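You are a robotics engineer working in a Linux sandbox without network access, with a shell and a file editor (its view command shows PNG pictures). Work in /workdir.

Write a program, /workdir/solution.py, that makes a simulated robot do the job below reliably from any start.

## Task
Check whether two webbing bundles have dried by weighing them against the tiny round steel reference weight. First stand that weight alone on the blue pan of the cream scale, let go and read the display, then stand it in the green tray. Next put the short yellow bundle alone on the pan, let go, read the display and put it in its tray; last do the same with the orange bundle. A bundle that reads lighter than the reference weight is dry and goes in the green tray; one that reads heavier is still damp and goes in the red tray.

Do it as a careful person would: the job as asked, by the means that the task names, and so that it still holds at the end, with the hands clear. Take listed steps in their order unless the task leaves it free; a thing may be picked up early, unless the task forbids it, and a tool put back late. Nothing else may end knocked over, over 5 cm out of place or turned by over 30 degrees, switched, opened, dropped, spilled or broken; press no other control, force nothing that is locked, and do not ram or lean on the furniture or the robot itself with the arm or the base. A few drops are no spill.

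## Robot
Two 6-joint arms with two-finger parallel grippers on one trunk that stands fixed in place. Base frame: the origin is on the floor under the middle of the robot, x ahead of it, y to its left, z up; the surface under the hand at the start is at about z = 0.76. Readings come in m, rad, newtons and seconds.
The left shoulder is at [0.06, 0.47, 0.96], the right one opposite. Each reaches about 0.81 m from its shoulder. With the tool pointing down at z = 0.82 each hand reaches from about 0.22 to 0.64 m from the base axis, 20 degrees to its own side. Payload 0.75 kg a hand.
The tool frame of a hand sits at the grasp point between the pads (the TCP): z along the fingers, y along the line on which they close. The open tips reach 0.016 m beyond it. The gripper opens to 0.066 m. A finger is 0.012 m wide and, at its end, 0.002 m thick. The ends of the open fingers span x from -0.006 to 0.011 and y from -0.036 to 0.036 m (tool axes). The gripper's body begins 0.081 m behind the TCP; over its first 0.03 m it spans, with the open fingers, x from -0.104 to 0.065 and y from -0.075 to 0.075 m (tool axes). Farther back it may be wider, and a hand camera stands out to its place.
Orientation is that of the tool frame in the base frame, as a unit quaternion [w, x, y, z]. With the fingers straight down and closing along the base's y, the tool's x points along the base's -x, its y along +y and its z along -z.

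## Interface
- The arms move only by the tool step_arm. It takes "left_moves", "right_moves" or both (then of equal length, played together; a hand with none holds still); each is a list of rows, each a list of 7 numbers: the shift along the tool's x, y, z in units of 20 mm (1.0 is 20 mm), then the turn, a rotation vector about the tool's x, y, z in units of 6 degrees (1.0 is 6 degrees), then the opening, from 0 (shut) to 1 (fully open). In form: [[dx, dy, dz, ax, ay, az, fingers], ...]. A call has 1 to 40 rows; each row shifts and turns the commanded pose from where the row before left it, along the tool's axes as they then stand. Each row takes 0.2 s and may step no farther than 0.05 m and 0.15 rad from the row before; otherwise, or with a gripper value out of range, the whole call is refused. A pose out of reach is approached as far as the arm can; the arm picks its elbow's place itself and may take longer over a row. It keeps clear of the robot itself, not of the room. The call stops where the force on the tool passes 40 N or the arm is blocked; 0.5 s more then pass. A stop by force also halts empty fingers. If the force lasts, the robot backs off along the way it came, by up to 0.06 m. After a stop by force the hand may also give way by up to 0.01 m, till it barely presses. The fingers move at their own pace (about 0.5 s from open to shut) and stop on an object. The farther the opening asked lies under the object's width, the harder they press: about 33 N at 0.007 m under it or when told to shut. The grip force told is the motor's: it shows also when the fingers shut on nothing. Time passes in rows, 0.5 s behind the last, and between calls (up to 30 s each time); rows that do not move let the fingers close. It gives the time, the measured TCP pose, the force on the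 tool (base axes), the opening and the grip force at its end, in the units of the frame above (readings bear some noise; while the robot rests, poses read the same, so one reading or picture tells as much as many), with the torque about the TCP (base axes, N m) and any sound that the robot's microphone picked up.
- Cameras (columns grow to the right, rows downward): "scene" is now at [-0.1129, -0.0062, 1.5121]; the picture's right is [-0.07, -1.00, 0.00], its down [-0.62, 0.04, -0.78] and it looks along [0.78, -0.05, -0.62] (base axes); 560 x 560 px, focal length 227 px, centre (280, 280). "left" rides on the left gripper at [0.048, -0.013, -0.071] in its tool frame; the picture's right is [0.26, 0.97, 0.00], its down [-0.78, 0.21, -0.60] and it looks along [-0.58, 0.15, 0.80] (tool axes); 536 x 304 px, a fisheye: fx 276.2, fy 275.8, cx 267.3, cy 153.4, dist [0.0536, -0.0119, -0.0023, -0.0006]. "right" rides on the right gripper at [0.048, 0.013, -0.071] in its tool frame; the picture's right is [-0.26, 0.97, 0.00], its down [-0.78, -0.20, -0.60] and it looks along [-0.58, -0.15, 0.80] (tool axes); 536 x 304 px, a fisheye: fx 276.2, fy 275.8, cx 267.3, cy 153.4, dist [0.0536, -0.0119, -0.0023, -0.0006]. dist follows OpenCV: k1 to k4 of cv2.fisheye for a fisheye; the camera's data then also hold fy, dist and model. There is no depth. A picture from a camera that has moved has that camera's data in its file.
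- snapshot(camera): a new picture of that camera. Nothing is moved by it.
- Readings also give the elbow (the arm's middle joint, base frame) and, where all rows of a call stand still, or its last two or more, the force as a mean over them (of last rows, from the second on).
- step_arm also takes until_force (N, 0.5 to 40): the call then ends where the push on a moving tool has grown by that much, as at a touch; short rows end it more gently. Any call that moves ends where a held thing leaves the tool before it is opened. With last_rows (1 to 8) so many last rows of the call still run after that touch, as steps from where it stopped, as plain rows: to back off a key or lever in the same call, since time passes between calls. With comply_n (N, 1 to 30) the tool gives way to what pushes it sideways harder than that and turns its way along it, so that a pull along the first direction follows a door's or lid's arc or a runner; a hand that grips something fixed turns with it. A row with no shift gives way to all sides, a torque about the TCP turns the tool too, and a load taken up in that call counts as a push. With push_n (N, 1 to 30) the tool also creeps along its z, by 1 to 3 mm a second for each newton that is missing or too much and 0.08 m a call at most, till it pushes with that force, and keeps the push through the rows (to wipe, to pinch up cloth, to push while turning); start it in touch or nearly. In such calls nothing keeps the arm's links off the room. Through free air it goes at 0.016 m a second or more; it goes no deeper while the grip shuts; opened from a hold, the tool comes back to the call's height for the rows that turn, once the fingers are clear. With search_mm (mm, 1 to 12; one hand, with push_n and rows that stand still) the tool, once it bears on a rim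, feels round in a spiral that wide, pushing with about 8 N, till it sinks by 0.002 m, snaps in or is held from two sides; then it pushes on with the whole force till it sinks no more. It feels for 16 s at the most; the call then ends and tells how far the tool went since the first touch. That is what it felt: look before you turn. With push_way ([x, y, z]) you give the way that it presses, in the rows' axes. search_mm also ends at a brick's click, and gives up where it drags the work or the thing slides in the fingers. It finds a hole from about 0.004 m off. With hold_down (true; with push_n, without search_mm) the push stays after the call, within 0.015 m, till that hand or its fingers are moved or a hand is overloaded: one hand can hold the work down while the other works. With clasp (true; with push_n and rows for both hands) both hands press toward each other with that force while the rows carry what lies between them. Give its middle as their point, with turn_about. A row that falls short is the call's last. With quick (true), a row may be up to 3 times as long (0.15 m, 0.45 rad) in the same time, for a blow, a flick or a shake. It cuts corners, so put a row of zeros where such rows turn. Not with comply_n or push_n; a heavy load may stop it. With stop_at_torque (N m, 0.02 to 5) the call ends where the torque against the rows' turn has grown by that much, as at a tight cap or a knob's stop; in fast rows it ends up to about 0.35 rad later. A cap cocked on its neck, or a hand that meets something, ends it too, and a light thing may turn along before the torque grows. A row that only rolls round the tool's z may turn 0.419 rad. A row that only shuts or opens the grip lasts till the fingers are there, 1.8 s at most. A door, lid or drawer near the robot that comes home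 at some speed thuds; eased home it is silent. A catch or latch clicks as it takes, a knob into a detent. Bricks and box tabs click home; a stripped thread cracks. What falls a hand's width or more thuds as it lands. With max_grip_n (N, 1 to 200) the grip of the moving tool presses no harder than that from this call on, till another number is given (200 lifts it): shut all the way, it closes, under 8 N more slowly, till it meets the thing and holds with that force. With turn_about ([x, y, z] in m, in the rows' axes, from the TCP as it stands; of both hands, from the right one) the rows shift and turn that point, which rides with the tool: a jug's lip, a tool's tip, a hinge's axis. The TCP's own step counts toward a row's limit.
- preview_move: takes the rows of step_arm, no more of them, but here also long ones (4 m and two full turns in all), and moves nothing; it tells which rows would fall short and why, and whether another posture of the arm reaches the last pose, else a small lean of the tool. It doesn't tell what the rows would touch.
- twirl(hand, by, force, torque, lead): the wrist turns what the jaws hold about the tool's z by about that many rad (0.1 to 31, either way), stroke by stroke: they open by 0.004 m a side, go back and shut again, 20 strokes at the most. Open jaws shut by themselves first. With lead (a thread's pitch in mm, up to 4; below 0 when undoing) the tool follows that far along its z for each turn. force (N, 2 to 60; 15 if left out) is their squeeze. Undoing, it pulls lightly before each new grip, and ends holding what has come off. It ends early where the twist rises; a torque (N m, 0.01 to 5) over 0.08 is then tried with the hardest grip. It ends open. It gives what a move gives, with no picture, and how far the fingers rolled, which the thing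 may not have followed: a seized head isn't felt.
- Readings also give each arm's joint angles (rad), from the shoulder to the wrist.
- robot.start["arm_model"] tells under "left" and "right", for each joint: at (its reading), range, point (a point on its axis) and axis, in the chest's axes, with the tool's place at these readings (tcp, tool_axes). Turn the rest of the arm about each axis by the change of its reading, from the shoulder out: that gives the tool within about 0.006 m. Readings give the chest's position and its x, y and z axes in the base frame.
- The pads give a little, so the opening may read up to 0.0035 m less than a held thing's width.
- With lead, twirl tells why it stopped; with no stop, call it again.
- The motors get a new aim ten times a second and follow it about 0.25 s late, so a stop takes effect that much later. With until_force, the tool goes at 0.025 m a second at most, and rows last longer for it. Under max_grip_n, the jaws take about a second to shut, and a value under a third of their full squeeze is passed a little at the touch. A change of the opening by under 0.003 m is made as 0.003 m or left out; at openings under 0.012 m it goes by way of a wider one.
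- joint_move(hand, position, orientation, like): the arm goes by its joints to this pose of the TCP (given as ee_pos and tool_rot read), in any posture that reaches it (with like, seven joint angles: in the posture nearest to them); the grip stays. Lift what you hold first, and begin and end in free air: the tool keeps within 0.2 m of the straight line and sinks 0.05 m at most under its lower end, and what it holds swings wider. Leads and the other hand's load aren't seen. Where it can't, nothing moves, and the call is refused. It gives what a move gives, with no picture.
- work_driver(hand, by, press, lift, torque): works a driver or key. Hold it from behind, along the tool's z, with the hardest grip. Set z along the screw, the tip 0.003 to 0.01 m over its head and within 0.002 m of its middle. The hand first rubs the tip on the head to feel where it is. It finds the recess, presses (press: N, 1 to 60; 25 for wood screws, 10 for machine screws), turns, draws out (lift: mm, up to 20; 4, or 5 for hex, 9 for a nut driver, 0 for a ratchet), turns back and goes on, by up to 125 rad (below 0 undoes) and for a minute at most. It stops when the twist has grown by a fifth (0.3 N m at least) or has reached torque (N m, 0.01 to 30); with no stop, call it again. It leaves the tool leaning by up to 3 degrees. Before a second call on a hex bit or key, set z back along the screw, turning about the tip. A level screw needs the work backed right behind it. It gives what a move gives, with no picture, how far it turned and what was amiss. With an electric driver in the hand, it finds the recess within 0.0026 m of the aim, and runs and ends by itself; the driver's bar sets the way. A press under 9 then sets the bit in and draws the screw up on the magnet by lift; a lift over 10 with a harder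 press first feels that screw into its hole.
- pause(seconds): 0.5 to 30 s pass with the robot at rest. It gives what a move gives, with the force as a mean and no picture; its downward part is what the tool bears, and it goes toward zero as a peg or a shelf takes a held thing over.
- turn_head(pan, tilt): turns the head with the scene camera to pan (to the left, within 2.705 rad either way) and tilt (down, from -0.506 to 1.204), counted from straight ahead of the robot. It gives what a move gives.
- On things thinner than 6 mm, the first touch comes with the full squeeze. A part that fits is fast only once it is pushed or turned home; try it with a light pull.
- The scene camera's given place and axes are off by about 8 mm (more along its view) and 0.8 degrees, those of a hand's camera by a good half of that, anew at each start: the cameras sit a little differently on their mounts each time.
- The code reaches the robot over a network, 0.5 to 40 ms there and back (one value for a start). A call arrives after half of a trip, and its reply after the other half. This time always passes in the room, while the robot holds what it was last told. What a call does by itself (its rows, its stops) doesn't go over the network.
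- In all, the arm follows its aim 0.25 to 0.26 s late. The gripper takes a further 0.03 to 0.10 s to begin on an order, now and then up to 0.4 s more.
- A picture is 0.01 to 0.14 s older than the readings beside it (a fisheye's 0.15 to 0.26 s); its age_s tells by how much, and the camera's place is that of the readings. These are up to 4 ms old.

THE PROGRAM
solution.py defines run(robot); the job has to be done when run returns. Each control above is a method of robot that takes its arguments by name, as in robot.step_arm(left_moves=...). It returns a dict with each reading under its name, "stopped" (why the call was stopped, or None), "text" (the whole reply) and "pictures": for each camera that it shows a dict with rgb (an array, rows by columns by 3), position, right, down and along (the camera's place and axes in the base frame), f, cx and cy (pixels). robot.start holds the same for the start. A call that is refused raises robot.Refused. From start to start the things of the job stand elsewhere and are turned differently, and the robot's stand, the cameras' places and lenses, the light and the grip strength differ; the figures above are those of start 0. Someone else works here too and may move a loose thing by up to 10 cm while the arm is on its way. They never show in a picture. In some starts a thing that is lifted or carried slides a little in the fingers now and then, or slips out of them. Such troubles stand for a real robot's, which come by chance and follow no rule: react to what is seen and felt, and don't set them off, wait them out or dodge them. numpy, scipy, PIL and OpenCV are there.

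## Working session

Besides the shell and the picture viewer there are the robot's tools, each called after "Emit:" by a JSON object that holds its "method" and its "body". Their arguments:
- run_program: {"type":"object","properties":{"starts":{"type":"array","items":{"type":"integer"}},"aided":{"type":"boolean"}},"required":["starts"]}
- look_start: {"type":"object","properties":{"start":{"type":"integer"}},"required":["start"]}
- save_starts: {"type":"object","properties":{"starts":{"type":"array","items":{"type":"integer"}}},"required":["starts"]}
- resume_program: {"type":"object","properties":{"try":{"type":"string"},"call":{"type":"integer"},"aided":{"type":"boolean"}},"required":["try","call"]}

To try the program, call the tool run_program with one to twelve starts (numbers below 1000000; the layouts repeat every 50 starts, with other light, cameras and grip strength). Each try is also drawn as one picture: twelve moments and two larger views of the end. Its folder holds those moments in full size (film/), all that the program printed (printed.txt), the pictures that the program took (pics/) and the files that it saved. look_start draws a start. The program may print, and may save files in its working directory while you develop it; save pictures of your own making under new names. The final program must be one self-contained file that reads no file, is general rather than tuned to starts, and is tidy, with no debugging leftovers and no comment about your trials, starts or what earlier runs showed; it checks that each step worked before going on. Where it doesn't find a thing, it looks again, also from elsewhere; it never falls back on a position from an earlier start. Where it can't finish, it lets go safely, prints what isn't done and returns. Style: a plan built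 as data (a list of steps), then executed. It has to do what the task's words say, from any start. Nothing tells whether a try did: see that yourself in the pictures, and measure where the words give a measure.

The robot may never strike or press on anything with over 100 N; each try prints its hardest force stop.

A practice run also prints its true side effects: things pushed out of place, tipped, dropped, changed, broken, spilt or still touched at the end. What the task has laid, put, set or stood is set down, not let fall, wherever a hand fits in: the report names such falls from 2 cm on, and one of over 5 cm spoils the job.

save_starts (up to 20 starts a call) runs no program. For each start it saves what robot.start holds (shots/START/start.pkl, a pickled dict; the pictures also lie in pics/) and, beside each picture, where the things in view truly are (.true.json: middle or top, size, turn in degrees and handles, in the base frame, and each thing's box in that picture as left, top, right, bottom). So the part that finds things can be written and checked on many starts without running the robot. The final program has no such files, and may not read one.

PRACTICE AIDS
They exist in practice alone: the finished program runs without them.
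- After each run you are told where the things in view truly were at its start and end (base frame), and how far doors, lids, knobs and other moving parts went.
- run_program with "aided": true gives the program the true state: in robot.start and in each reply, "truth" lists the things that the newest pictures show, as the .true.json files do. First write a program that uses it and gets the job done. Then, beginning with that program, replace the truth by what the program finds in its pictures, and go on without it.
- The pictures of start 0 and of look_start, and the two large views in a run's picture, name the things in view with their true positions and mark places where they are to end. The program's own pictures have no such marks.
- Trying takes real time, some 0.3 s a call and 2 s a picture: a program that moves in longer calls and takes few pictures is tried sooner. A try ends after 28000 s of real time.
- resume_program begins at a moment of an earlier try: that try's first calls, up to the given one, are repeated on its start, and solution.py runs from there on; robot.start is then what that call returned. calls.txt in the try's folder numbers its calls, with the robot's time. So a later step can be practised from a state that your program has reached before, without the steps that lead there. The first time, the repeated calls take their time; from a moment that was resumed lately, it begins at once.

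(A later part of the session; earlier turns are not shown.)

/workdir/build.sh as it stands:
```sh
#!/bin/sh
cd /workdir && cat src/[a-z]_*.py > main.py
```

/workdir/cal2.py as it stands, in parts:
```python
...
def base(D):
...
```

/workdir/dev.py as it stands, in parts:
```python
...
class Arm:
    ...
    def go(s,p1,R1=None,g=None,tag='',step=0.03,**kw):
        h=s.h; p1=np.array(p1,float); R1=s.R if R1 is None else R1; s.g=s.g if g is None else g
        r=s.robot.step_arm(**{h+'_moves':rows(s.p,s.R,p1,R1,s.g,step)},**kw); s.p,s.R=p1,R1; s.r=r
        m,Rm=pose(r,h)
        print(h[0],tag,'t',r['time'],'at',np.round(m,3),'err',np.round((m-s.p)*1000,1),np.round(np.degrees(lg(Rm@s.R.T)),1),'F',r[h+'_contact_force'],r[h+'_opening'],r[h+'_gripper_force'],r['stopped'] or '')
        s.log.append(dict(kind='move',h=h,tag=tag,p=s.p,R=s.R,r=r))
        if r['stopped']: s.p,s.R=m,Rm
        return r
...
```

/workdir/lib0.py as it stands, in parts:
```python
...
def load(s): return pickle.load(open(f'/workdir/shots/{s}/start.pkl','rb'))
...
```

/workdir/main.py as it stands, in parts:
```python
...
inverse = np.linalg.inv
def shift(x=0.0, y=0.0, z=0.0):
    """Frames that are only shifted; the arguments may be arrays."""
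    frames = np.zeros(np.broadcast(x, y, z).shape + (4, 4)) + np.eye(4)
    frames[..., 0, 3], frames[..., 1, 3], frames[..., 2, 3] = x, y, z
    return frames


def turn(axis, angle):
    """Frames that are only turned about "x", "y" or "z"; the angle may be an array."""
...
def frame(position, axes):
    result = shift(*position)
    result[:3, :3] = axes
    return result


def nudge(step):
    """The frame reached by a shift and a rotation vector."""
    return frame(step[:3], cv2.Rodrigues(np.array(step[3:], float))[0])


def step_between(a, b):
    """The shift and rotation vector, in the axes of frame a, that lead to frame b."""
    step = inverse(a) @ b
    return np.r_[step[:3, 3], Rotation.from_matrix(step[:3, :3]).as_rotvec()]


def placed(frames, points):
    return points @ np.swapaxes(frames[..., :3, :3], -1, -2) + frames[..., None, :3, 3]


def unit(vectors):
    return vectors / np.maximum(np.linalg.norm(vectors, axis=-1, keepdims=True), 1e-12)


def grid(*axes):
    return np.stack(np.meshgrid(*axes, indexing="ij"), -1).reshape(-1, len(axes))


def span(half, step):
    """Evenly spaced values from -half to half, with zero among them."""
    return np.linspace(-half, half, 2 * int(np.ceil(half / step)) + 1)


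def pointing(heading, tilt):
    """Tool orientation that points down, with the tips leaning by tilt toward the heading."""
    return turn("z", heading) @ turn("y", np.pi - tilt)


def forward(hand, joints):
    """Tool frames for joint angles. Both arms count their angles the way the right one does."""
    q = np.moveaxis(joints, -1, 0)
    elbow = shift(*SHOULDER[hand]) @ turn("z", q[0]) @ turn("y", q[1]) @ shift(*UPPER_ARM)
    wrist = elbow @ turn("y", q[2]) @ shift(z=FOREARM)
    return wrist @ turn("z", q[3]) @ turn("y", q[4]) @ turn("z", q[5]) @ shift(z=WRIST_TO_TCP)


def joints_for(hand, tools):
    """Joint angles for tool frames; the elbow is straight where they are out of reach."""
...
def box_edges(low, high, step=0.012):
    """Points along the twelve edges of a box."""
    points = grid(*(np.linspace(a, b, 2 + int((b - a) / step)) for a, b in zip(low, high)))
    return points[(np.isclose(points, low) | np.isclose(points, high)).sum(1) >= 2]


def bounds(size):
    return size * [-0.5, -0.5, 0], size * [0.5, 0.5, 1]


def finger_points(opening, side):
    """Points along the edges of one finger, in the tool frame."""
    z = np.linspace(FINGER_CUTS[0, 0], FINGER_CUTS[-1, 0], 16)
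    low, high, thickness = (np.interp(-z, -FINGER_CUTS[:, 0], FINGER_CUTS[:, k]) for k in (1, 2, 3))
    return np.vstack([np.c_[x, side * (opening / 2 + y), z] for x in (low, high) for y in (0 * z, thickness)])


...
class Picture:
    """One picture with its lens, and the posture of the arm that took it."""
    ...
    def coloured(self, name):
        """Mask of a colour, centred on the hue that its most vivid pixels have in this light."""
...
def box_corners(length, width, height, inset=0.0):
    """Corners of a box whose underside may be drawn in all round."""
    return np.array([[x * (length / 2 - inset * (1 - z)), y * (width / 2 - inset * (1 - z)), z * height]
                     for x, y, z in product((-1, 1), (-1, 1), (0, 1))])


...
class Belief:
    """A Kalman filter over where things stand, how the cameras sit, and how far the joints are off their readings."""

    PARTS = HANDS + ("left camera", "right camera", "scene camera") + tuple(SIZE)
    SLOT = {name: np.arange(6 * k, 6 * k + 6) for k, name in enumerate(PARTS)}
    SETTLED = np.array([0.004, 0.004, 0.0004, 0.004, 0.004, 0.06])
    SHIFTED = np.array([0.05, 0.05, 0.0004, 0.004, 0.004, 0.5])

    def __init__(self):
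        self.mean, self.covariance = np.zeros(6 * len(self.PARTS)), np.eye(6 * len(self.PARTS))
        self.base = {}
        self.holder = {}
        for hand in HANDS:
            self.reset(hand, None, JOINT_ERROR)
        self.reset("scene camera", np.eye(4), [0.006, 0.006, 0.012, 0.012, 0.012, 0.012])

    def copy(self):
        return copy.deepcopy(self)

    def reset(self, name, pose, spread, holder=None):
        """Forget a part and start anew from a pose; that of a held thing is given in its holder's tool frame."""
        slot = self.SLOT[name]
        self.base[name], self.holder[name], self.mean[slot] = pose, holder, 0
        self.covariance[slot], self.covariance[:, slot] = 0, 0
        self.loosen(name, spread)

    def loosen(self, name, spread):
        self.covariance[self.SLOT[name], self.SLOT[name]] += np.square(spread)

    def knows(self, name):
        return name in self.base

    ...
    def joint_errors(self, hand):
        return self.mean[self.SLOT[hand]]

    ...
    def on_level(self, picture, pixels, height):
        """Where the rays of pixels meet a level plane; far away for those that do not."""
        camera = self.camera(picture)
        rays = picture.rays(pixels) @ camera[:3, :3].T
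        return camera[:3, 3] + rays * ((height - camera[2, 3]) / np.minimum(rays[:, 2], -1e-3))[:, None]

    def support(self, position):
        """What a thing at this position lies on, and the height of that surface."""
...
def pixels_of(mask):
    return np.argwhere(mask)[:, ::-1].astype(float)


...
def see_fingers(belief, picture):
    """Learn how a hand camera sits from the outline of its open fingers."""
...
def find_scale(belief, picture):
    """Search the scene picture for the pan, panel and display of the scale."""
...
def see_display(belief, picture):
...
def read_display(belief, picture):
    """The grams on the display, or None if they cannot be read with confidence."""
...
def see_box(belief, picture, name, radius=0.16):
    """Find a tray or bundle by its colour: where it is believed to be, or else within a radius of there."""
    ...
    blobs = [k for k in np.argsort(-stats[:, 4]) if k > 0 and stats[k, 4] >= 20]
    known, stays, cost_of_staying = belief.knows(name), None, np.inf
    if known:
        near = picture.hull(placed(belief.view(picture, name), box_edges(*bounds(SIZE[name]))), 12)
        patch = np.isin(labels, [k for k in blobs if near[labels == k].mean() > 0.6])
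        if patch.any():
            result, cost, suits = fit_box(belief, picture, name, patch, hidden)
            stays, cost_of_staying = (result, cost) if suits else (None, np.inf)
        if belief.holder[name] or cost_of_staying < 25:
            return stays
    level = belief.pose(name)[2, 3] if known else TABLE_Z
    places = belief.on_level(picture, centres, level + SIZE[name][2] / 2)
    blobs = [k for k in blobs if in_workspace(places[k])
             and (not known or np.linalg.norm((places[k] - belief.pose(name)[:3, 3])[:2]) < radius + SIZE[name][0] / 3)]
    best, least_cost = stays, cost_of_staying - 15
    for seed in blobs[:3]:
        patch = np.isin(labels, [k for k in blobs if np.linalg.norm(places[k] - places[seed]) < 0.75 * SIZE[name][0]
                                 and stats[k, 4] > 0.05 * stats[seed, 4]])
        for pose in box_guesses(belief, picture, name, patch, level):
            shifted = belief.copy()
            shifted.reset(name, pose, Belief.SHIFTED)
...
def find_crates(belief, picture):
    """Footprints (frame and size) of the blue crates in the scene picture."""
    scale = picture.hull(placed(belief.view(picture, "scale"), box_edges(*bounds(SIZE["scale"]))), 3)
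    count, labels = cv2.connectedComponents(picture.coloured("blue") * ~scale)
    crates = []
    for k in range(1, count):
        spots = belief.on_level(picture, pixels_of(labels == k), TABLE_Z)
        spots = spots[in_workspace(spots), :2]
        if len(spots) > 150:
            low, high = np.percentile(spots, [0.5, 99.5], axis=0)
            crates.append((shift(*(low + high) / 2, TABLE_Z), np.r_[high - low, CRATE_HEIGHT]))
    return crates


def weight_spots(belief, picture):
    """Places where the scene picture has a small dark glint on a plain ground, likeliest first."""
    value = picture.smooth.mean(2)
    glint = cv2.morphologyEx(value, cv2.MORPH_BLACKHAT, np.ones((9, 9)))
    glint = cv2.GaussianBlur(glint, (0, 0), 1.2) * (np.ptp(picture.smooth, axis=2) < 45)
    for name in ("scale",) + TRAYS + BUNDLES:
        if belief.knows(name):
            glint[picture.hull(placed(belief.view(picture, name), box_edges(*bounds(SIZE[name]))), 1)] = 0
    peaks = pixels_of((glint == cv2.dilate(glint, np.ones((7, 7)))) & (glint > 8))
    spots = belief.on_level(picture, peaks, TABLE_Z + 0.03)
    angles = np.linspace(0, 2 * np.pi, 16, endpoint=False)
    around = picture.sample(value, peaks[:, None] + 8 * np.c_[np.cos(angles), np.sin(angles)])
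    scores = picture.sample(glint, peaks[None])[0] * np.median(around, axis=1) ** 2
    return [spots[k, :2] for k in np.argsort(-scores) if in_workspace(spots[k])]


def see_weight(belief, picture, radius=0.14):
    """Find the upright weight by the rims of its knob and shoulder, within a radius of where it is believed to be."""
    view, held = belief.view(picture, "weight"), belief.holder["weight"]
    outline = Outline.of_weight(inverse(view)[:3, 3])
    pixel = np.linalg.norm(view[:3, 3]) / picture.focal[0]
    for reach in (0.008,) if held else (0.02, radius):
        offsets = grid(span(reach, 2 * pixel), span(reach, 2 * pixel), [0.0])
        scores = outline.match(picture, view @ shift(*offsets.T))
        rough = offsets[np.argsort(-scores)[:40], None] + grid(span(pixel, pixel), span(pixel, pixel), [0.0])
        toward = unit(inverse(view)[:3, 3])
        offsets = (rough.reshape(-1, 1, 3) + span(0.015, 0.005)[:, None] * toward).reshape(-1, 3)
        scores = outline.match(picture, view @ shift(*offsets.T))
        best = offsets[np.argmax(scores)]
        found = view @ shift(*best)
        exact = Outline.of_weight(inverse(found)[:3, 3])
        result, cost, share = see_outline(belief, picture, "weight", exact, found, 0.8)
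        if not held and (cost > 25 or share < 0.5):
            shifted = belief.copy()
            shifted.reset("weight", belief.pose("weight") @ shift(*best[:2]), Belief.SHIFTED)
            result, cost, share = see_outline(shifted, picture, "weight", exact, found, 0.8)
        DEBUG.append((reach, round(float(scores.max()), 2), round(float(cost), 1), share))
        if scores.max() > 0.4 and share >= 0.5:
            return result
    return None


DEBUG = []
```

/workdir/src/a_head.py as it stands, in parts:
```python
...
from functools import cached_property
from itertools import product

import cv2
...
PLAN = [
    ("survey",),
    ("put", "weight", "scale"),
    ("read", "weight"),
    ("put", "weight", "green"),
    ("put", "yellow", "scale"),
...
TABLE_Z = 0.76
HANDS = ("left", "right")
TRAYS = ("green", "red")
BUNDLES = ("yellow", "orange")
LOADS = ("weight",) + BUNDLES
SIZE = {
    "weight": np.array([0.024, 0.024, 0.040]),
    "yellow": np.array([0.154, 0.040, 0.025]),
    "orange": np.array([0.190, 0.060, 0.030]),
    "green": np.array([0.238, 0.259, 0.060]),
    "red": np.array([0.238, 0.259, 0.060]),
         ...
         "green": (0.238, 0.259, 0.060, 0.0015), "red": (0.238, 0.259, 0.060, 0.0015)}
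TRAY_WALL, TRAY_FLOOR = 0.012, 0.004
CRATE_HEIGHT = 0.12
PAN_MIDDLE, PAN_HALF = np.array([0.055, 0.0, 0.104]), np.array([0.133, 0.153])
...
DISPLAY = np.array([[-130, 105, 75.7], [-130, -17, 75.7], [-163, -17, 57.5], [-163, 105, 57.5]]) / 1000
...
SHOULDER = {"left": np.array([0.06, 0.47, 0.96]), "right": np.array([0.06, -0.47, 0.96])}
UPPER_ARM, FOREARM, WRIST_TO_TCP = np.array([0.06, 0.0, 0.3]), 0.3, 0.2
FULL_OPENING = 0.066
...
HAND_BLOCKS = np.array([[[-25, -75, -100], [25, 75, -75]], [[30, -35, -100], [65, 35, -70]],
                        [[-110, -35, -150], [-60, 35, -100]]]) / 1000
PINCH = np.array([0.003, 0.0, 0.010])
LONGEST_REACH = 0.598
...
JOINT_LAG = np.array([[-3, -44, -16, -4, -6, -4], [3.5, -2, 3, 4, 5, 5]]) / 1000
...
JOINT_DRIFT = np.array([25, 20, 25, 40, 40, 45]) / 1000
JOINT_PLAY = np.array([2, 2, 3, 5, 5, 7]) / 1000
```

```bash
cd /workdir && python3 - <<'E'
s=open('src/a_head.py').read()
s=s.replace("np.array([0.238, 0.259, 0.060])","np.array([0.228, 0.248, 0.060])").replace("TRAY_WALL, TRAY_FLOOR = 0.012, 0.004","TRAY_WALL, TRAY_FLOOR = 0.007, 0.004")
s=s.replace("from itertools import product\n","from itertools import islice, product\nfrom typing import NamedTuple\n")
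s+='''# The range in which each joint is at ease, and how far beyond it begins to be strained.
JOINT_EASE = np.array([[-1.4, -1.0, 1.05, -0.6, 0.8, -2.0], [1.4, 0.8, 2.3, 0.6, 1.75, 2.0]])
JOINT_GIVE = np.array([0.5, 0.3, 0.35, 0.8, 0.35, 0.5])
PARKED = {"left": (0.27, 0.42, 1.08), "right": (0.27, -0.42, 1.08)}
# Metres a row.
BRISK, GENTLE = 0.022, 0.007
'''
open('src/a_head.py','w').write(s)
s=open('src/e_see.py').read()
s=s.replace('''    count, labels = cv2.connectedComponents(picture.coloured("blue") * ~scale)
    crates = []
    for k in range(1, count):
        spots = belief.on_level(picture, pixels_of(labels == k), TABLE_Z)
''','''    blue = (picture.coloured("blue") > 0) & ~scale
    count, labels = cv2.connectedComponents(cv2.dilate(blue.astype(np.uint8), np.ones((11, 11))))
    crates = []
    for k in range(1, count):
        spots = belief.on_level(picture, pixels_of(blue & (labels == k)), TABLE_Z)
''')
s=s.replace('''        if belief.holder[name] or cost_of_staying < 25:
            return stays
''','''        if belief.holder[name] or cost_of_staying < 25:
            return stays
        if not radius:
            return None
''')
s=s.replace('''    for reach in (0.008,) if held else (0.02, radius):''','''    for reach in (0.008,) if held else (0.02, radius) if radius else (0.02,):''')
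s=s.replace('''

DEBUG = []
''','''

def see(belief, picture, name, radius):
    if name == "scale":
        return see_display(belief, picture)
    return see_weight(belief, picture, radius) if name == "weight" else see_box(belief, picture, name, radius)


DEBUG = []
''')
open('src/e_see.py','w').write(s)
E
cat > src/f_plan.py <<'E'


# ------------------------------------------------------------------ choosing grips, spots and viewpoints
# Choices are ranked by a cost: under 1 is easy, 4 is tight, and above HOPELESS is not tried.

HOPELESS = 22.0
_FINGER = finger_points(0.0, 1)
HAND_POINTS = np.vstack([_FINGER, _FINGER * [1, -1, 1]] + [box_edges(*block, 0.016) for block in HAND_BLOCKS])
HAND_SIDES = np.zeros_like(HAND_POINTS)
HAND_SIDES[:len(_FINGER), 1], HAND_SIDES[len(_FINGER):2 * len(_FINGER), 1] = 1, -1


class Grip(NamedTuple):
    hand: str
    tool: np.ndarray  # in the thing's frame
    opening: float
    gap: float  # between each open finger and the thing


def hand_points(opening):
    return HAND_POINTS + np.multiply.outer(opening / 2, HAND_SIDES)


def raised(frames, lift):
    return shift(z=lift) @ frames


def within_reach(hand, tools):
    """Tool frames, drawn toward the shoulder where the arm would be stretched out."""
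    wrists = tools[..., :3, 3] - WRIST_TO_TCP * tools[..., :3, 2] - SHOULDER[hand]
    excess = np.maximum(np.linalg.norm(wrists, axis=-1, keepdims=True) - LONGEST_REACH, 0)
    return shift(*np.moveaxis(-excess * unit(wrists), -1, 0)) @ tools


def strain(hand, tools):
    joints = joints_for(hand, tools)
    return ((np.abs(joints - np.clip(joints, *JOINT_EASE)) / JOINT_GIVE) ** 4).sum(-1)


def crowding(gap, wanted):
    return 4 * (np.maximum(wanted - gap, 0) / wanted) ** 2 + 600 * np.maximum(-gap, 0)


class Room:
    """Everything that stands on the table, as boxes to keep clear of."""

    def __init__(self, belief, crates, without=()):
        boxes = [(pose, *bounds(size)) for pose, size in crates]
        if "table" not in without:
            boxes.append((shift(0.8, 0, TABLE_Z - 0.1), *bounds(np.array([1.1, 2.0, 0.1]))))
        for name in SIZE:
            if name in without or not belief.knows(name) or belief.holder[name]:
                continue
            low, high = bounds(SIZE[name])
            if name in TRAYS:
                for wall in np.eye(3, dtype=bool)[:2]:
                    boxes.append((belief.pose(name), low, np.where(wall, low + TRAY_WALL, high)))
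                    boxes.append((belief.pose(name), np.where(wall, high - TRAY_WALL, low), high))
            else:
                boxes.append((belief.pose(name), low, high))
        self.boxes = [(inverse(pose @ shift(*(low + high) / 2)), (high - low) / 2) for pose, low, high in boxes]

    def gap(self, points, enough=0.06):
        """Least distance of each set of points from the boxes; negative inside one."""
        least = np.full(points.shape[:-2], enough)
        flat = points.reshape(-1, 3)
        extent = grid(*zip(flat.min(0), flat.max(0)))
        for into, half in self.boxes:
            corners = placed(into, extent)
            if np.all(corners.min(0) < half + enough) and np.all(corners.max(0) > -half - enough):
                beyond = np.abs(placed(into, points)) - half
                distance = np.linalg.norm(np.maximum(beyond, 0), axis=-1) + np.minimum(beyond.max(-1), 0)
                least = np.minimum(least, distance.min(-1))
        return least


def grip_shapes(name):
    """Ways to hold a thing that points along x: tool frames, openings, gaps and what each costs by itself."""
    _, width, height = SIZE[name]
    if name == "weight":
        options = grid(np.radians([0, 10, 20, 27, 34]), [0.0], [0.0], [0.009, 0.016])
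    else:
        options = grid(np.radians(np.arange(-20, 41, 10)), np.radians(span(18, 4.5)), span(0.04, 0.01),
                       [0.004, 0.007, 0.012] if width < 0.05 else [0.012])
    tilt, roll, offset, gap = options.T
    across = width * np.cos(roll) + (height - 0.004) * np.abs(np.sin(roll))
    opening = np.minimum(across + 2 * gap, FULL_OPENING)
    gap = (opening - across) / 2
    upright = shift(offset, 0, min(height / 2, 0.015)) @ turn("x", roll)
    leaning = turn("y", np.pi - tilt) @ shift(*-PINCH)
    lowest_tip = placed(upright @ leaning, hand_points(opening))[..., 2].min(-1)
    tip_height = (0.006 if name == "weight" else 0.007) - 0.012 * np.abs(roll)
    tools = upright @ shift(z=(tip_height - lowest_tip) / np.cos(roll)) @ leaning
    cost = (0.6 * (offset / 0.04) ** 2 + (roll / 0.25) ** 2 + 0.4 * (tilt / 0.6) ** 2
            + 1.5 * (0.003 / np.maximum(gap, 1e-4)) ** 2)
    return tools, opening, gap, cost


class Landing:
    """The spots at which a thing can be set down on the scale's pan or in a tray."""

    def __init__(self, belief, crates, name, place, taker=None):
        on_pan = place == "scale"
        half = PAN_HALF - 0.015 if on_pan else SIZE[place][:2] / 2 - TRAY_WALL
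        x, y, yaw = grid(span(half[0], 0.015), span(half[1], 0.015), np.arange(24) * np.pi / 12).T
        spots = shift(x, y) @ turn("z", yaw)
        edge = (half - np.abs(placed(spots, box_corners(*SIZE[name]))[..., :2])).min((1, 2))
        cost = crowding(edge, 0.03 if on_pan else 0.025)
        if not on_pan and name != LOADS[-1]:
            cost += (1.5 if name == "weight" else 0.4) * np.maximum(1 - np.abs(y) / 0.07, 0) ** 2
        spots = shift(*PAN_MIDDLE if on_pan else (0, 0, TRAY_FLOOR)) @ spots
        self.spots, self.cost = spots[edge > 0.004], cost[edge > 0.004]
        self.poses = belief.pose(place) @ self.spots
        self.room = Room(belief, crates, without=(name, "table") + ("scale",) * on_pan)
        others = Room(belief, [], without=(name, "table", "scale") + TRAYS)
        self.cost += crowding(others.gap(placed(self.poses, box_edges(*bounds(SIZE[name])))), 0.03)
        if taker:
            tools, _, _, cost = (values[::3] for values in grip_shapes(name))
            tools = np.concatenate([tools, turn("z", np.pi) @ tools])[np.tile(cost, 2) < 3]
            self.cost += np.min([strain(taker, raised(self.poses @ tool, 0.04)) for tool in tools], axis=0)

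    def best(self, hand, tool, opening, to_beat=np.inf):
        """Cost and frame (in the place's frame) of the best spot for a thing held with this tool frame."""
        tools = self.poses @ tool
        cost = self.cost + strain(hand, raised(tools, 0.04))
        order, found = np.argsort(cost), None
        for batch in np.array_split(order, len(order) // 100 + 1):
            if cost[batch[0]] >= to_beat:
                break
            total = cost[batch] + crowding(self.room.gap(placed(tools[batch], hand_points(opening))), 0.028)
            if total.min() < to_beat:
                to_beat, found = total.min(), self.spots[batch[np.argmin(total)]]
        return (np.inf, None) if found is None else (to_beat, found)


def best_grip(belief, crates, name, landing, hands=HANDS):
    """The grip that serves best both for taking a thing and for landing it, or None."""
    pose = belief.pose(name)
    room = Room(belief, crates, without=(name, "table") + ("scale",) * (belief.support(pose[:3, 3])[0] == "scale"))
    shapes, opening, gap, own_cost = grip_shapes(name)
    headings = turn("z", np.arange(24) * np.pi / 12 if name == "weight" else np.array([0, np.pi]))
    tools = pose @ headings[:, None] @ shapes
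    crowded = np.array([crowding(room.gap(placed(row, hand_points(opening))), 0.016) for row in tools])
    least, best = HOPELESS, None
    for hand in hands:
        costs = own_cost + crowded + strain(hand, raised(tools, 0.04)) + 0.05 * joints_for(hand, tools)[..., 5] ** 2
        taking = costs.min(0)
        for k in np.argsort(taking):
            if taking[k] + landing.cost.min() >= least:
                break
            cost, spot = landing.best(hand, shapes[k], opening[k], least - taking[k])
            if spot is not None:
                least = taking[k] + cost
                best = Grip(hand, headings[np.argmin(costs[:, k])] @ shapes[k], opening[k], gap[k])
    return best


def viewpoints(belief, crates, hand, name, target, distance, like):
    """Tool frames that show a target just above the fingertips: the one most like a given frame, then other ones."""
    heading, tilt = grid(np.arange(24) * np.pi / 12, np.radians([-10, 0, 10, 20, 30])).T
    mount, axes = belief.pose(hand + " camera"), pointing(heading, tilt)
    rise = 0.3 if name == "scale" else 0.2 if name == "weight" else 0.1
    sight = placed(mount @ turn("x", rise), np.linspace([0, 0, 0], [0, 0, distance], 25))
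    tools = shift(*(target - placed(axes, sight)[:, -1]).T) @ axes
    cost = (strain(hand, tools) + 0.5 * ((joints_for(hand, tools) - joints_for(hand, like)) ** 2).sum(1)
            + 2 * (tilt - 0.1) ** 2
            + crowding(Room(belief, crates).gap(placed(tools, hand_points(FULL_OPENING))), 0.04)
            + crowding(Room(belief, crates, without=(name, "table")).gap(placed(tools, sight[:-4])), 0.02))
    while cost.min() < HOPELESS:
        best = np.argmin(cost)
        yield tools[best]
        cost += 30 * (np.cos(heading - heading[best]) > 0.8)
E
cat > src/g_arm.py <<'E'


# ------------------------------------------------------------------ moving an arm

class Arm:
    """One arm, steered joint by joint so that each joint's friction can be allowed for. All angles are as read."""

    def __init__(self, robot, hand):
        self.robot, self.hand = robot, hand
        self.lag, self.fingers = JOINT_LAG.copy(), FULL_OPENING
        self._note(robot.start)
        self.command = self.joints

    def _note(self, reply):
        axes = Rotation.from_quat(np.roll(reply[self.hand + "_tool_rot"], -1)).as_matrix()
        self.tool = frame(reply[self.hand + "_ee_pos"], axes)
        self.joints, self.opening = joints_for(self.hand, self.tool), reply[self.hand + "_opening"]

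    def jump(self, tool):
        """Go to a pose by the robot's own joint move, after which the command is known exactly."""
        orientation = np.roll(Rotation.from_matrix(tool[:3, :3]).as_quat(), 1)
        self._note(self.robot.joint_move(hand=self.hand, position=tool[:3, 3].tolist(), orientation=orientation.tolist()))
        self.command = joints_for(self.hand, tool)

    def _rows_needed(self, a, b, speed):
        step = step_between(forward(self.hand, a), forward(self.hand, b))
        return int(max(np.linalg.norm(step[:3]) / speed, np.abs(b - a).max() / (4 * speed),
                       np.linalg.norm(step[3:]) / (4 * speed))) + 1

    def _send(self, commands, still=2):
        """Play joint commands as rows. Gives the reason if the arm stopped short."""
        path = [self.command]
        for command in commands:
            path += list(np.linspace(path[-1], command, self._rows_needed(path[-1], command, 0.033) + 1)[1:])
        tools = forward(self.hand, np.array(path + path[-1:] * still))
        units = np.repeat([0.02, np.radians(6)], 3)
        rows = [[*(step_between(a, b) / units).tolist(), float(self.fingers / FULL_OPENING)]
                for a, b in zip(tools, tools[1:])]
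        for first in range(0, len(rows), 40):
            reply = self.robot.step_arm(**{self.hand + "_moves": rows[first:first + 40]})
            self._note(reply)
            stopped = reply["stopped"] or ("out of reach" if "out of reach" in reply["text"] else None)
            if stopped:
                self.command = self.joints
                return stopped
        self.command = path[-1]
        return None

    def follow(self, corners, speed, free=True):
        """Move through joint postures, each joint led by its lag. In free air the lags are learnt on the way."""
        commands, lead, way = [], self.command - corners[0], np.zeros(6)
        for a, b in zip(corners, corners[1:]):
            way = np.clip((b - a) / 0.001, -1, 1)
            wanted = self.lag.mean(0) + way * np.ptp(self.lag, axis=0) / 2
            if np.abs(wanted - lead).max() > 0.008:
                commands.append(a + 0.85 * wanted + 0.15 * self.lag.mean(0))
            lead = wanted
            commands += list(np.linspace(a, b, self._rows_needed(a, b, speed) + 1)[1:] + lead)
        stopped = self._send(commands)
        short = corners[-1] - self.joints
        if free and not stopped and np.abs(short).max() < 0.02:
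            self.lag += 0.6 * short * np.array([way == -1, way == 1])
            self.lag = np.sort(np.clip(self.lag, JOINT_LAG - 0.018, JOINT_LAG + 0.018), axis=0)
        return stopped

    def relax(self):
        """Stay in place and stop pushing."""
        return self._send([self.joints + self.lag.mean(0)], still=1)

    def set_fingers(self, opening):
        self.fingers = opening
        return self._send([], still=6)
E
cat > src/h_job.py <<'E'


# ------------------------------------------------------------------ the job

class Setback(Exception):
    """Something went amiss that another attempt may put right."""


class Unfinished(Exception):
    """A step cannot be done."""


class Job:
    def __init__(self, robot):
        self.robot = robot
        self.arms = {hand: Arm(robot, hand) for hand in HANDS}
        self.hand, self.parked = "right", set()
        self.belief, self.crates = Belief(), []
        self.grams, self.homes = {}, {}
        self.held, self.grip = None, None
        for hand, arm in self.arms.items():
            mount = inverse(arm.tool) @ Picture(hand, robot.start["pictures"][hand]).given_pose
            self.belief.reset(hand + " camera", mount, [0.004, 0.004, 0.005, 0.006, 0.006, 0.006])

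    # ---- steps of the plan

    def survey(self):
        """Find the scale, the trays and the things, and learn how the hand cameras sit."""
        for hand, arm in self.arms.items():
            arm.jump(shift(*PARKED[hand]) @ pointing(0, 0))
            self.parked.add(hand)
        for picture in self.overviews():
            if not self.belief.knows("scale"):
                self.belief = find_scale(self.belief, picture) or self.belief
            for name in TRAYS + BUNDLES:
                self.belief = see_box(self.belief, picture, name) or self.belief
            if all(self.belief.knows(name) for name in ("scale",) + TRAYS):
                self.crates = find_crates(self.belief, picture)
                break
        else:
            raise Unfinished("the scale or a tray is not to be seen")
        for hand in HANDS:
            self.attempt(self.study_fingers, hand)

    def put(self, name, place, taker=None):
        """Set a thing down on the scale or in a tray; with a taker, so that this hand can reach it there."""
        self.attempt(self.carry, name, place, taker, times=8)
        self.homes[name] = place
        print(f"{name}: set down, {place}")

    def read(self, name):
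        self.grams[name] = self.attempt(self.read_scale, name)
        print(f"{name}: reads {self.grams[name]} g")

    def sort(self, name):
        if self.grams[name] == self.grams["weight"]:
            raise Unfinished(f"{name} reads the same as the reference weight")
        tray = "green" if self.grams[name] < self.grams["weight"] else "red"
        if not best_grip(self.belief, self.crates, name, Landing(self.belief, self.crates, name, tray)):
            self.put(name, "scale", taker=self.nearest_hand(tray))
        self.put(name, tray)

    def finish(self):
        """See that everything is still in its tray, and take the hands away."""
        for name in reversed(LOADS):
            self.attempt(self.find, name)
            if self.resting_place(name) != self.homes[name]:
                self.put(name, self.homes[name])
        self.attempt(self.park)

    def give_up(self):
        """Set down what is held, where that can be done, and take the hands away."""
        try:
            if self.held:
                self.attempt(self.land, "scale", times=2)
        except Unfinished:
            self.attempt(self.lay_down, 0.4, times=2)
        self.attempt(self.park)

    def attempt(self, action, *arguments, times=3):
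        for _ in range(times):
            try:
                return action(*arguments)
            except (Setback, self.robot.Refused) as setback:
                reason = str(setback)
                print("setback:", reason)
                self.back_off()
        raise Unfinished(reason)

    # ---- moving

    @property
    def arm(self):
        return self.arms[self.hand]

    @property
    def tool(self):
        """Where the tool at work truly is, as far as is known."""
        return forward(self.hand, self.arm.joints + self.belief.joint_errors(self.hand))

    def use(self, hand):
        if hand != self.hand:
            self.park()
            self.hand = hand

    def nearest_hand(self, name):
        return "left" if self.belief.pose(name)[1, 3] > 0 else "right"

    def park(self):
        if self.hand not in self.parked:
            self.travel(shift(*PARKED[self.hand]) @ pointing(0, 0))
            self.parked.add(self.hand)

    def postures(self, tools):
        """The joint readings at which the tool truly has these frames."""
        return joints_for(self.hand, within_reach(self.hand, np.array(tools))) - self.belief.joint_errors(self.hand)

    def drive(self, corners, speed, free=True):
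        before = self.arm.joints
        self.parked.discard(self.hand)
        stopped = self.arm.follow(corners, speed, free)
        travel = np.abs(self.arm.joints - before)
        self.belief.loosen(self.hand, JOINT_PLAY + JOINT_DRIFT * np.minimum(travel + 0.15 * travel.sum(), 1.2))
        self.check_hold()
        if stopped:
            raise Setback(f"the {self.hand} arm stopped: {stopped}")

    def move(self, goal, speed=GENTLE, free=True):
        """Move the tool along a straight line."""
        self.drive(np.vstack([self.arm.joints, self.postures(line(self.tool, goal))]), speed, free)

    def travel(self, goal):
        """Move the tool up, across and down, no higher than it takes to clear everything."""
        start, room, points = self.tool, Room(self.belief, self.crates), hand_points(FULL_OPENING)
        if self.held:
            points = np.vstack([points, placed(self.belief.pose(self.held), box_edges(*bounds(SIZE[self.held])))])
        for height in np.arange(min(start[2, 3], goal[2, 3]), 1.2, 0.01):
            ends = np.array([raised(end, max(height - end[2, 3], 0)) for end in (start, goal)])
            across = np.linspace(*joints_for(self.hand, within_reach(self.hand, ends)), 40)
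            if room.gap(placed(forward(self.hand, across), points)).min() > 0.027:
                break
        corners = line(start, ends[0]) + [ends[1]] + line(ends[1], goal)
        self.drive(np.vstack([self.arm.joints, self.postures(corners)]), BRISK)

    def back_off(self):
        """Rise out of whatever the hand is in, and take up the command afresh."""
        lift = np.clip(TABLE_Z + 0.16 - self.tool[2, 3], 0.03, 0.08)
        try:
            self.move(raised(self.tool, lift), free=False)
        except (Setback, self.robot.Refused) as setback:
            print("setback:", setback)
        try:
            self.arm.jump(forward(self.hand, self.arm.joints + self.arm.lag.mean(0)))
        except self.robot.Refused as refusal:
            print("setback:", refusal)

    def open_to(self, opening):
        if abs(self.arm.fingers - opening) > 0.001 and self.arm.set_fingers(opening):
            raise Setback("the fingers met something as they moved")

    # ---- looking

    def snapshot(self, camera):
        data = self.robot.snapshot(camera=camera)["pictures"][camera]
        for name in TRAYS + LOADS:
            self.belief.loosen(name, Belief.SLIDING if name == self.held else Belief.CREEPING)
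        return Picture(camera, data, self.arm.joints, self.arm.opening)

    def overviews(self):
        """Pictures of the table from the head, turned a new way for each."""
        self.park()
        for pan, tilt in ((0.0, 0.95), (-0.35, 0.85), (0.35, 0.85)):
            self.robot.turn_head(pan=pan, tilt=tilt)
            self.robot.pause(seconds=0.5)
            yield self.snapshot("scene")

    def look(self, name, radius=0.0, landmarks=TRAYS + BUNDLES):
        """Take a picture with the hand at work and learn from it. Gives the picture if it shows the thing."""
        picture = self.snapshot(self.hand)
        for other in landmarks:
            if other != name and self.belief.knows(other) and other != self.held:
                self.belief = see(self.belief, picture, other, radius) or self.belief
        seen = see(self.belief, picture, name, radius)
        self.belief = seen or self.belief
        return picture if seen else None

    def visit(self, name, like=None, count=3):
        """Take the hand at work to one viewpoint of a thing after another."""
        middle = DISPLAY.mean(0) if name == "scale" else SIZE[name] * [0, 0, 0.6]
        target = placed(self.belief.pose(name), middle[None])[0]
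        if like is None:
            heading = np.arctan2(*(target - SHOULDER[self.hand])[1::-1])
            like = shift(*target) @ pointing(heading, 0.2)
        distance = {"weight": 0.17, "scale": 0.2, "yellow": 0.23, "orange": 0.26}.get(name, 0.3)
        for tool in islice(viewpoints(self.belief, self.crates, self.hand, name, target, distance, like), count):
            self.travel(tool)
            self.open_to(FULL_OPENING)
            yield tool

    def study_fingers(self, hand):
        """Learn how a hand's camera sits, from its open fingers against the nearer tray."""
        self.use(hand)
        tray = min(TRAYS, key=lambda name: np.linalg.norm(self.belief.pose(name)[:3, 3] - SHOULDER[hand]))
        for _ in self.visit(tray, count=4):
            picture = self.snapshot(hand)
            studied = see_fingers(self.belief, picture)
            if studied:
                self.belief = see_box(studied, picture, tray) or studied
                return
        raise Setback(f"the {hand} camera does not show its fingers clearly")

    def seen_at_rest(self, name):
        """Look until two pictures running show a thing in the same place."""
        before = None
        for _ in range(6):
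            if not self.look(name, radius=0.14):
                return False
            now = inverse(self.tool) @ self.belief.pose(name)
            if before is not None and not has_moved(name, before, now, 0.003):
                return True
            before = now
            self.robot.pause(seconds=0.6)
        return False

    def inspect(self, name, like=None, count=3):
        return any(self.seen_at_rest(name) for _ in self.visit(name, like, count))

    def find(self, name, grip=None):
        """See a thing from close by: where it is believed to be, or else wherever the head camera shows it."""
        if self.belief.knows(name):
            if grip or strain(self.hand, shift(*self.belief.pose(name)[:2, 3], 0.9) @ pointing(0, 0.5)) > 40:
                self.use(grip.hand if grip else self.nearest_hand(name))
            if self.inspect(name, self.belief.pose(name) @ grip.tool if grip else None, count=2):
                return
            self.belief.forget(name)
        for picture in self.overviews():
            if name == "weight":
                leads = [shift(*spot) for spot in weight_spots(self.belief, picture)[:3]]
            else:
                seen = see_box(self.belief, picture, name)
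                leads = [seen.pose(name)] if seen else []
            for pose in leads:
                self.belief.reset(name, pose, Belief.GLIMPSED)
                self.use(self.nearest_hand(name))
                if self.inspect(name, count=2):
                    return
                self.belief.forget(name)
            self.park()
        raise Setback(f"{name} is not to be seen")

    def resting_place(self, name):
        return self.belief.support(self.belief.pose(name)[:3, 3])[0]

    def read_scale(self, name):
        """Read the display, with the hand well off the pan, until two readings running agree."""
        for _ in self.visit("scale"):
            before = None
            for _ in range(4):
                self.robot.pause(seconds=1.0)
                picture = self.look("scale", landmarks=())
                grams = read_display(self.belief, picture) if picture else None
                if grams is None:
                    break
                if grams and grams == before:
                    return grams
                before = grams
        self.carry(name, "scale")
        raise Setback("the display shows no steady weight")

    # ---- taking and setting down

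    def carry(self, name, place, taker=None):
        if not self.held:
            self.take(name, Landing(self.belief, self.crates, name, place, taker))
        self.land(place, taker)
        if not self.look(name):
            self.find(name)
        if self.resting_place(name) != place:
            raise Setback(f"{name} has not come to rest in its place")

    def choose_grip(self, name, landing):
        grip = best_grip(self.belief, self.crates, name, landing)
        if not grip:
            self.belief.forget(name)
            raise Setback(f"no hand can take {name} from where it lies")
        return grip

    def take(self, name, landing):
        if not self.belief.knows(name):
            self.find(name)
        self.find(name, self.choose_grip(name, landing))
        self.grip = grip = self.choose_grip(name, landing)
        self.use(grip.hand)
        self.close_in(name, grip)
        self.arm.set_fingers(0.0)
        width = SIZE[name][1]
        if not width - 0.008 < self.arm.opening < width + 0.008:
            self.open_to(grip.opening)
            raise Setback(f"the fingers did not close on {name}")
        self.held = name
        self.belief.reset(name, inverse(self.tool) @ self.belief.pose(name), Belief.SLIDING, holder=self.hand)
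        self.move(raised(self.tool, 0.03))

    def close_in(self, name, grip):
        """Come down on a thing in stages, with a look and a correction at each, until it lies between the fingers."""
        planned = self.belief.pose(name)
        tips = placed(grip.tool, hand_points(grip.opening))[:, 2].min()
        hover = SIZE[name][2] - tips + 0.007

        def goal(lift, back=0.0):
            tool = self.belief.pose(name) @ grip.tool
            return shift(*back * unit(tool[:3, 0] * [1, 1, 0])) @ raised(tool, lift)

        def check(landmarks):
            if not self.look(name, landmarks=landmarks) or has_moved(name, planned, self.belief.pose(name), 0.012):
                raise Setback(f"{name} is no longer where it was")

        self.travel(goal(hover + 0.045, 0.025))
        self.open_to(grip.opening)
        check(TRAYS)
        self.move(goal(hover + 0.015))
        for _ in range(6):
            check(())
            miss = step_between(self.tool, goal(self.tool[2, 3] - goal(0)[2, 3]))
            if (self.tool[2, 3] < goal(hover + 0.005)[2, 3] and abs(miss[0]) < 0.004 and abs(miss[5]) < 0.04
                    and abs(miss[1]) < max(0.35 * grip.gap, 0.0012)):
                break
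            self.move(goal(hover))
        for lift in (hover - 0.016, 0.0):
            self.move(goal(lift), free=False)
            if self.tool[2, 3] > goal(lift + 0.006)[2, 3]:
                raise Setback(f"a finger met something on the way down to {name}")

    def check_hold(self):
        if self.held and self.arm.opening < 0.5 * SIZE[self.held][1]:
            name = self.let_go(Belief.SHIFTED)
            raise Setback(f"{name} has slipped out of the fingers")

    def let_go(self, spread):
        """Believe the held thing to rest on whatever lies under it."""
        name, self.held = self.held, None
        pose = self.tool @ self.belief.pose(name)
        level = self.belief.support(pose[:3, 3])[1]
        self.belief.reset(name, shift(*pose[:2, 3], level) @ turn("z", np.arctan2(pose[1, 0], pose[0, 0])), spread)
        return name

    def land(self, place, taker=None):
        """Carry the held thing over a place, lower it until it rests there, and let go."""
        name = self.held
        self.look(name, landmarks=())
        landing = Landing(self.belief, self.crates, name, place, taker)
        cost, spot = landing.best(self.hand, inverse(self.belief.pose(name)), self.grip.opening)

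        def goal(lift):
            return raised(self.belief.pose(place) @ spot @ inverse(self.belief.pose(name)), lift)

        self.travel(goal(0.035 if place == "scale" else 0.09))
        self.look(name, landmarks=TRAYS)
        self.move(goal(0.02))
        self.lay_down(0.045)

    def lay_down(self, depth):
        """Lower the held thing in short steps until the tool no longer follows, then open and rise."""
        start, read = self.tool, self.arm.tool[2, 3]
        steps = self.postures([raised(start, -drop) for drop in np.arange(0, depth, 0.004)])
        for k in range(1, len(steps)):
            self.drive(steps[k - 1:k + 1], GENTLE, free=False)
            if self.arm.tool[2, 3] - (read - 0.004 * k) > 0.0055:
                break
        else:
            raise Setback(f"{self.held} did not come to rest")
        self.arm.relax()
        name = self.let_go(Belief.SETTLED)
        self.open_to(self.grip.opening)
        self.move(raised(self.tool, SIZE[name][2] + 0.01))


def line(start, goal):
    """Frames along the straight line from one frame to another, without the first."""
    step = step_between(start, goal)
    if np.abs(step).max() < 1e-6:
        return [goal]
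    count = int(np.linalg.norm(step[:3]) / 0.03) + 1
    return [start @ nudge(step * k / count) for k in range(1, count + 1)]


def has_moved(name, before, after, tolerance):
    """Whether a thing's middle or ends lie elsewhere; a bundle is the same either way round."""
    ends = np.outer([-0.5, 0.5], [0.0 if name == "weight" else SIZE[name][0], 0, 0])
    a, b = placed(before, ends), placed(after, ends)
    return min(np.linalg.norm(a - b, axis=1).max(), np.linalg.norm(a - b[::-1], axis=1).max()) > tolerance


def run(robot):
    job = Job(robot)
    for number, (action, *arguments) in enumerate(PLAN):
        try:
            getattr(job, action)(*arguments)
        except (Unfinished, Setback, robot.Refused) as reason:
            print(f"Stopped: {reason}. Not done:", "; ".join(" ".join(step) for step in PLAN[number:]))
            try:
                job.give_up()
            except Unfinished as reason:
                print(f"The hands could not be taken away: {reason}")
            return
    print("Done:", ", ".join(f"{name} in the {tray} tray" for name, tray in job.homes.items()))
E
python3 - <<'E'
s=open('/workdir/src/d_belief.py').read()
s=s.replace('''    SHIFTED = np.array([0.05, 0.05, 0.0004, 0.004, 0.004, 0.5])
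''','''    GLIMPSED = np.array([0.012, 0.012, 0.0004, 0.004, 0.004, 0.1])
    SHIFTED = np.array([0.05, 0.05, 0.0004, 0.004, 0.004, 0.5])
    CREEPING = np.array([0.0005, 0.0005, 0.0, 0.0, 0.0, 0.004])
    SLIDING = np.array([0.003, 0.003, 0.003, 0.05, 0.05, 0.05])
''')
s=s.replace('''    def knows(self, name):''','''    def forget(self, name):
        self.base.pop(name, None)

    def knows(self, name):''')
open('/workdir/src/d_belief.py','w').write(s)
s=open('/workdir/src/e_see.py').read()
s=s.replace("return [spots[k, :2] for k in","return [np.r_[spots[k, :2], TABLE_Z] for k in")
open('/workdir/src/e_see.py','w').write(s)
s=open('/workdir/src/h_job.py').read()
s=s.replace('''        if not self.held:
            self.take(name, Landing(self.belief, self.crates, name, place, taker))
''','''        if not self.held:
            self.take(name, place, taker)
''').replace('''    def choose_grip(self, name, landing):
        grip = best_grip(self.belief, self.crates, name, landing)
''','''    def choose_grip(self, name, place, taker):
        grip = best_grip(self.belief, self.crates, name, Landing(self.belief, self.crates, name, place, taker))
''').replace("def take(self, name, landing)","def take(self, name, place, taker)").replace("self.choose_grip(name, landing)","self.choose_grip(name, place, taker)")
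open('/workdir/src/h_job.py','w').write(s)
E
./build.sh
cat > t_plan.py <<'E'
from main import *
import main,json,time,sys
from dev import find
np.set_printoptions(suppress=True,precision=3,linewidth=200)
def world(s):
    T=sum([json.load(open(f'shots/{s}/pics/000_{c}.true.json'))['things'] for c in ('scene','left','right')],[]); b=Belief()
    for n,tn in (('green','green pass tray'),('red','red reject tray')):
        t=find(T,tn)['top']; b.reset(n,shift(t[0],t[1],.76),[3e-4]*6)
    t=find(T,'counting scale pan')['top']; b.reset('scale',shift(t[0]-.055,t[1],.76),[3e-4]*6); dy=t[1]-.043
    for n,L in (('yellow',.154),('orange',.19)):
        t=find(T,'webbing bundle',L); b.reset(n,shift(*t['centre'][:2],.76)@turn('z',np.radians(t['yaw'])),[3e-4]*5+[.006])
    t=find(T,'check weight'); b.reset('weight',shift(*t['centre'][:2],.76),[3e-4]*6)
    return b,[(shift(.658,-.45+dy,.76),np.array([.2,.6,.12]))]
def descr(T):
    z=T[:3,2]; x=-T[:3,0]; h=np.arctan2(x[1],x[0]); l=(turn('z',-h)@T)[:3,2]
    return '%s hd%4.0f tilt%3.0f roll%3.0f'%(T[:3,3],np.degrees(h),np.degrees(np.arctan2(l[0],-l[2])),np.degrees(np.arcsin(T[2,1])))
def step(b,cr,n,pl,taker=None):
    t=time.time(); L=Landing(b,cr,n,pl,taker); g=best_grip(b,cr,n,L)
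    if not g: print('  ',n,pl,'NONE',round(time.time()-t,1)); return False
    P=b.pose(n)@g.tool; c,sp=L.best(g.hand,g.tool,g.opening); Q=b.pose(pl)@sp@g.tool
    gp=Room(b,cr,without=(n,'table')+('scale',)*(b.support(P[:3,3])[0]=='scale')).gap(placed(P,hand_points(g.opening)))
    print('  ',n[:3],pl[:3],g.hand[0],descr(P),'op%.0f gap%.0f clr%3.0f off%3.0f q3 %.2f'%(g.opening*1e3,g.gap*1e3,gp*1e3,g.tool[0,3]*1e3,joints_for(g.hand,P)[2]),'->',descr(Q),'c%.1f clr%.0f q3 %.2f'%(c,1e3*L.room.gap(placed(Q,hand_points(g.opening))),joints_for(g.hand,Q)[2]),'%.1fs'%(time.time()-t))
    b.reset(n,b.pose(pl)@sp,[3e-4]*6); return True
if __name__=='__main__':
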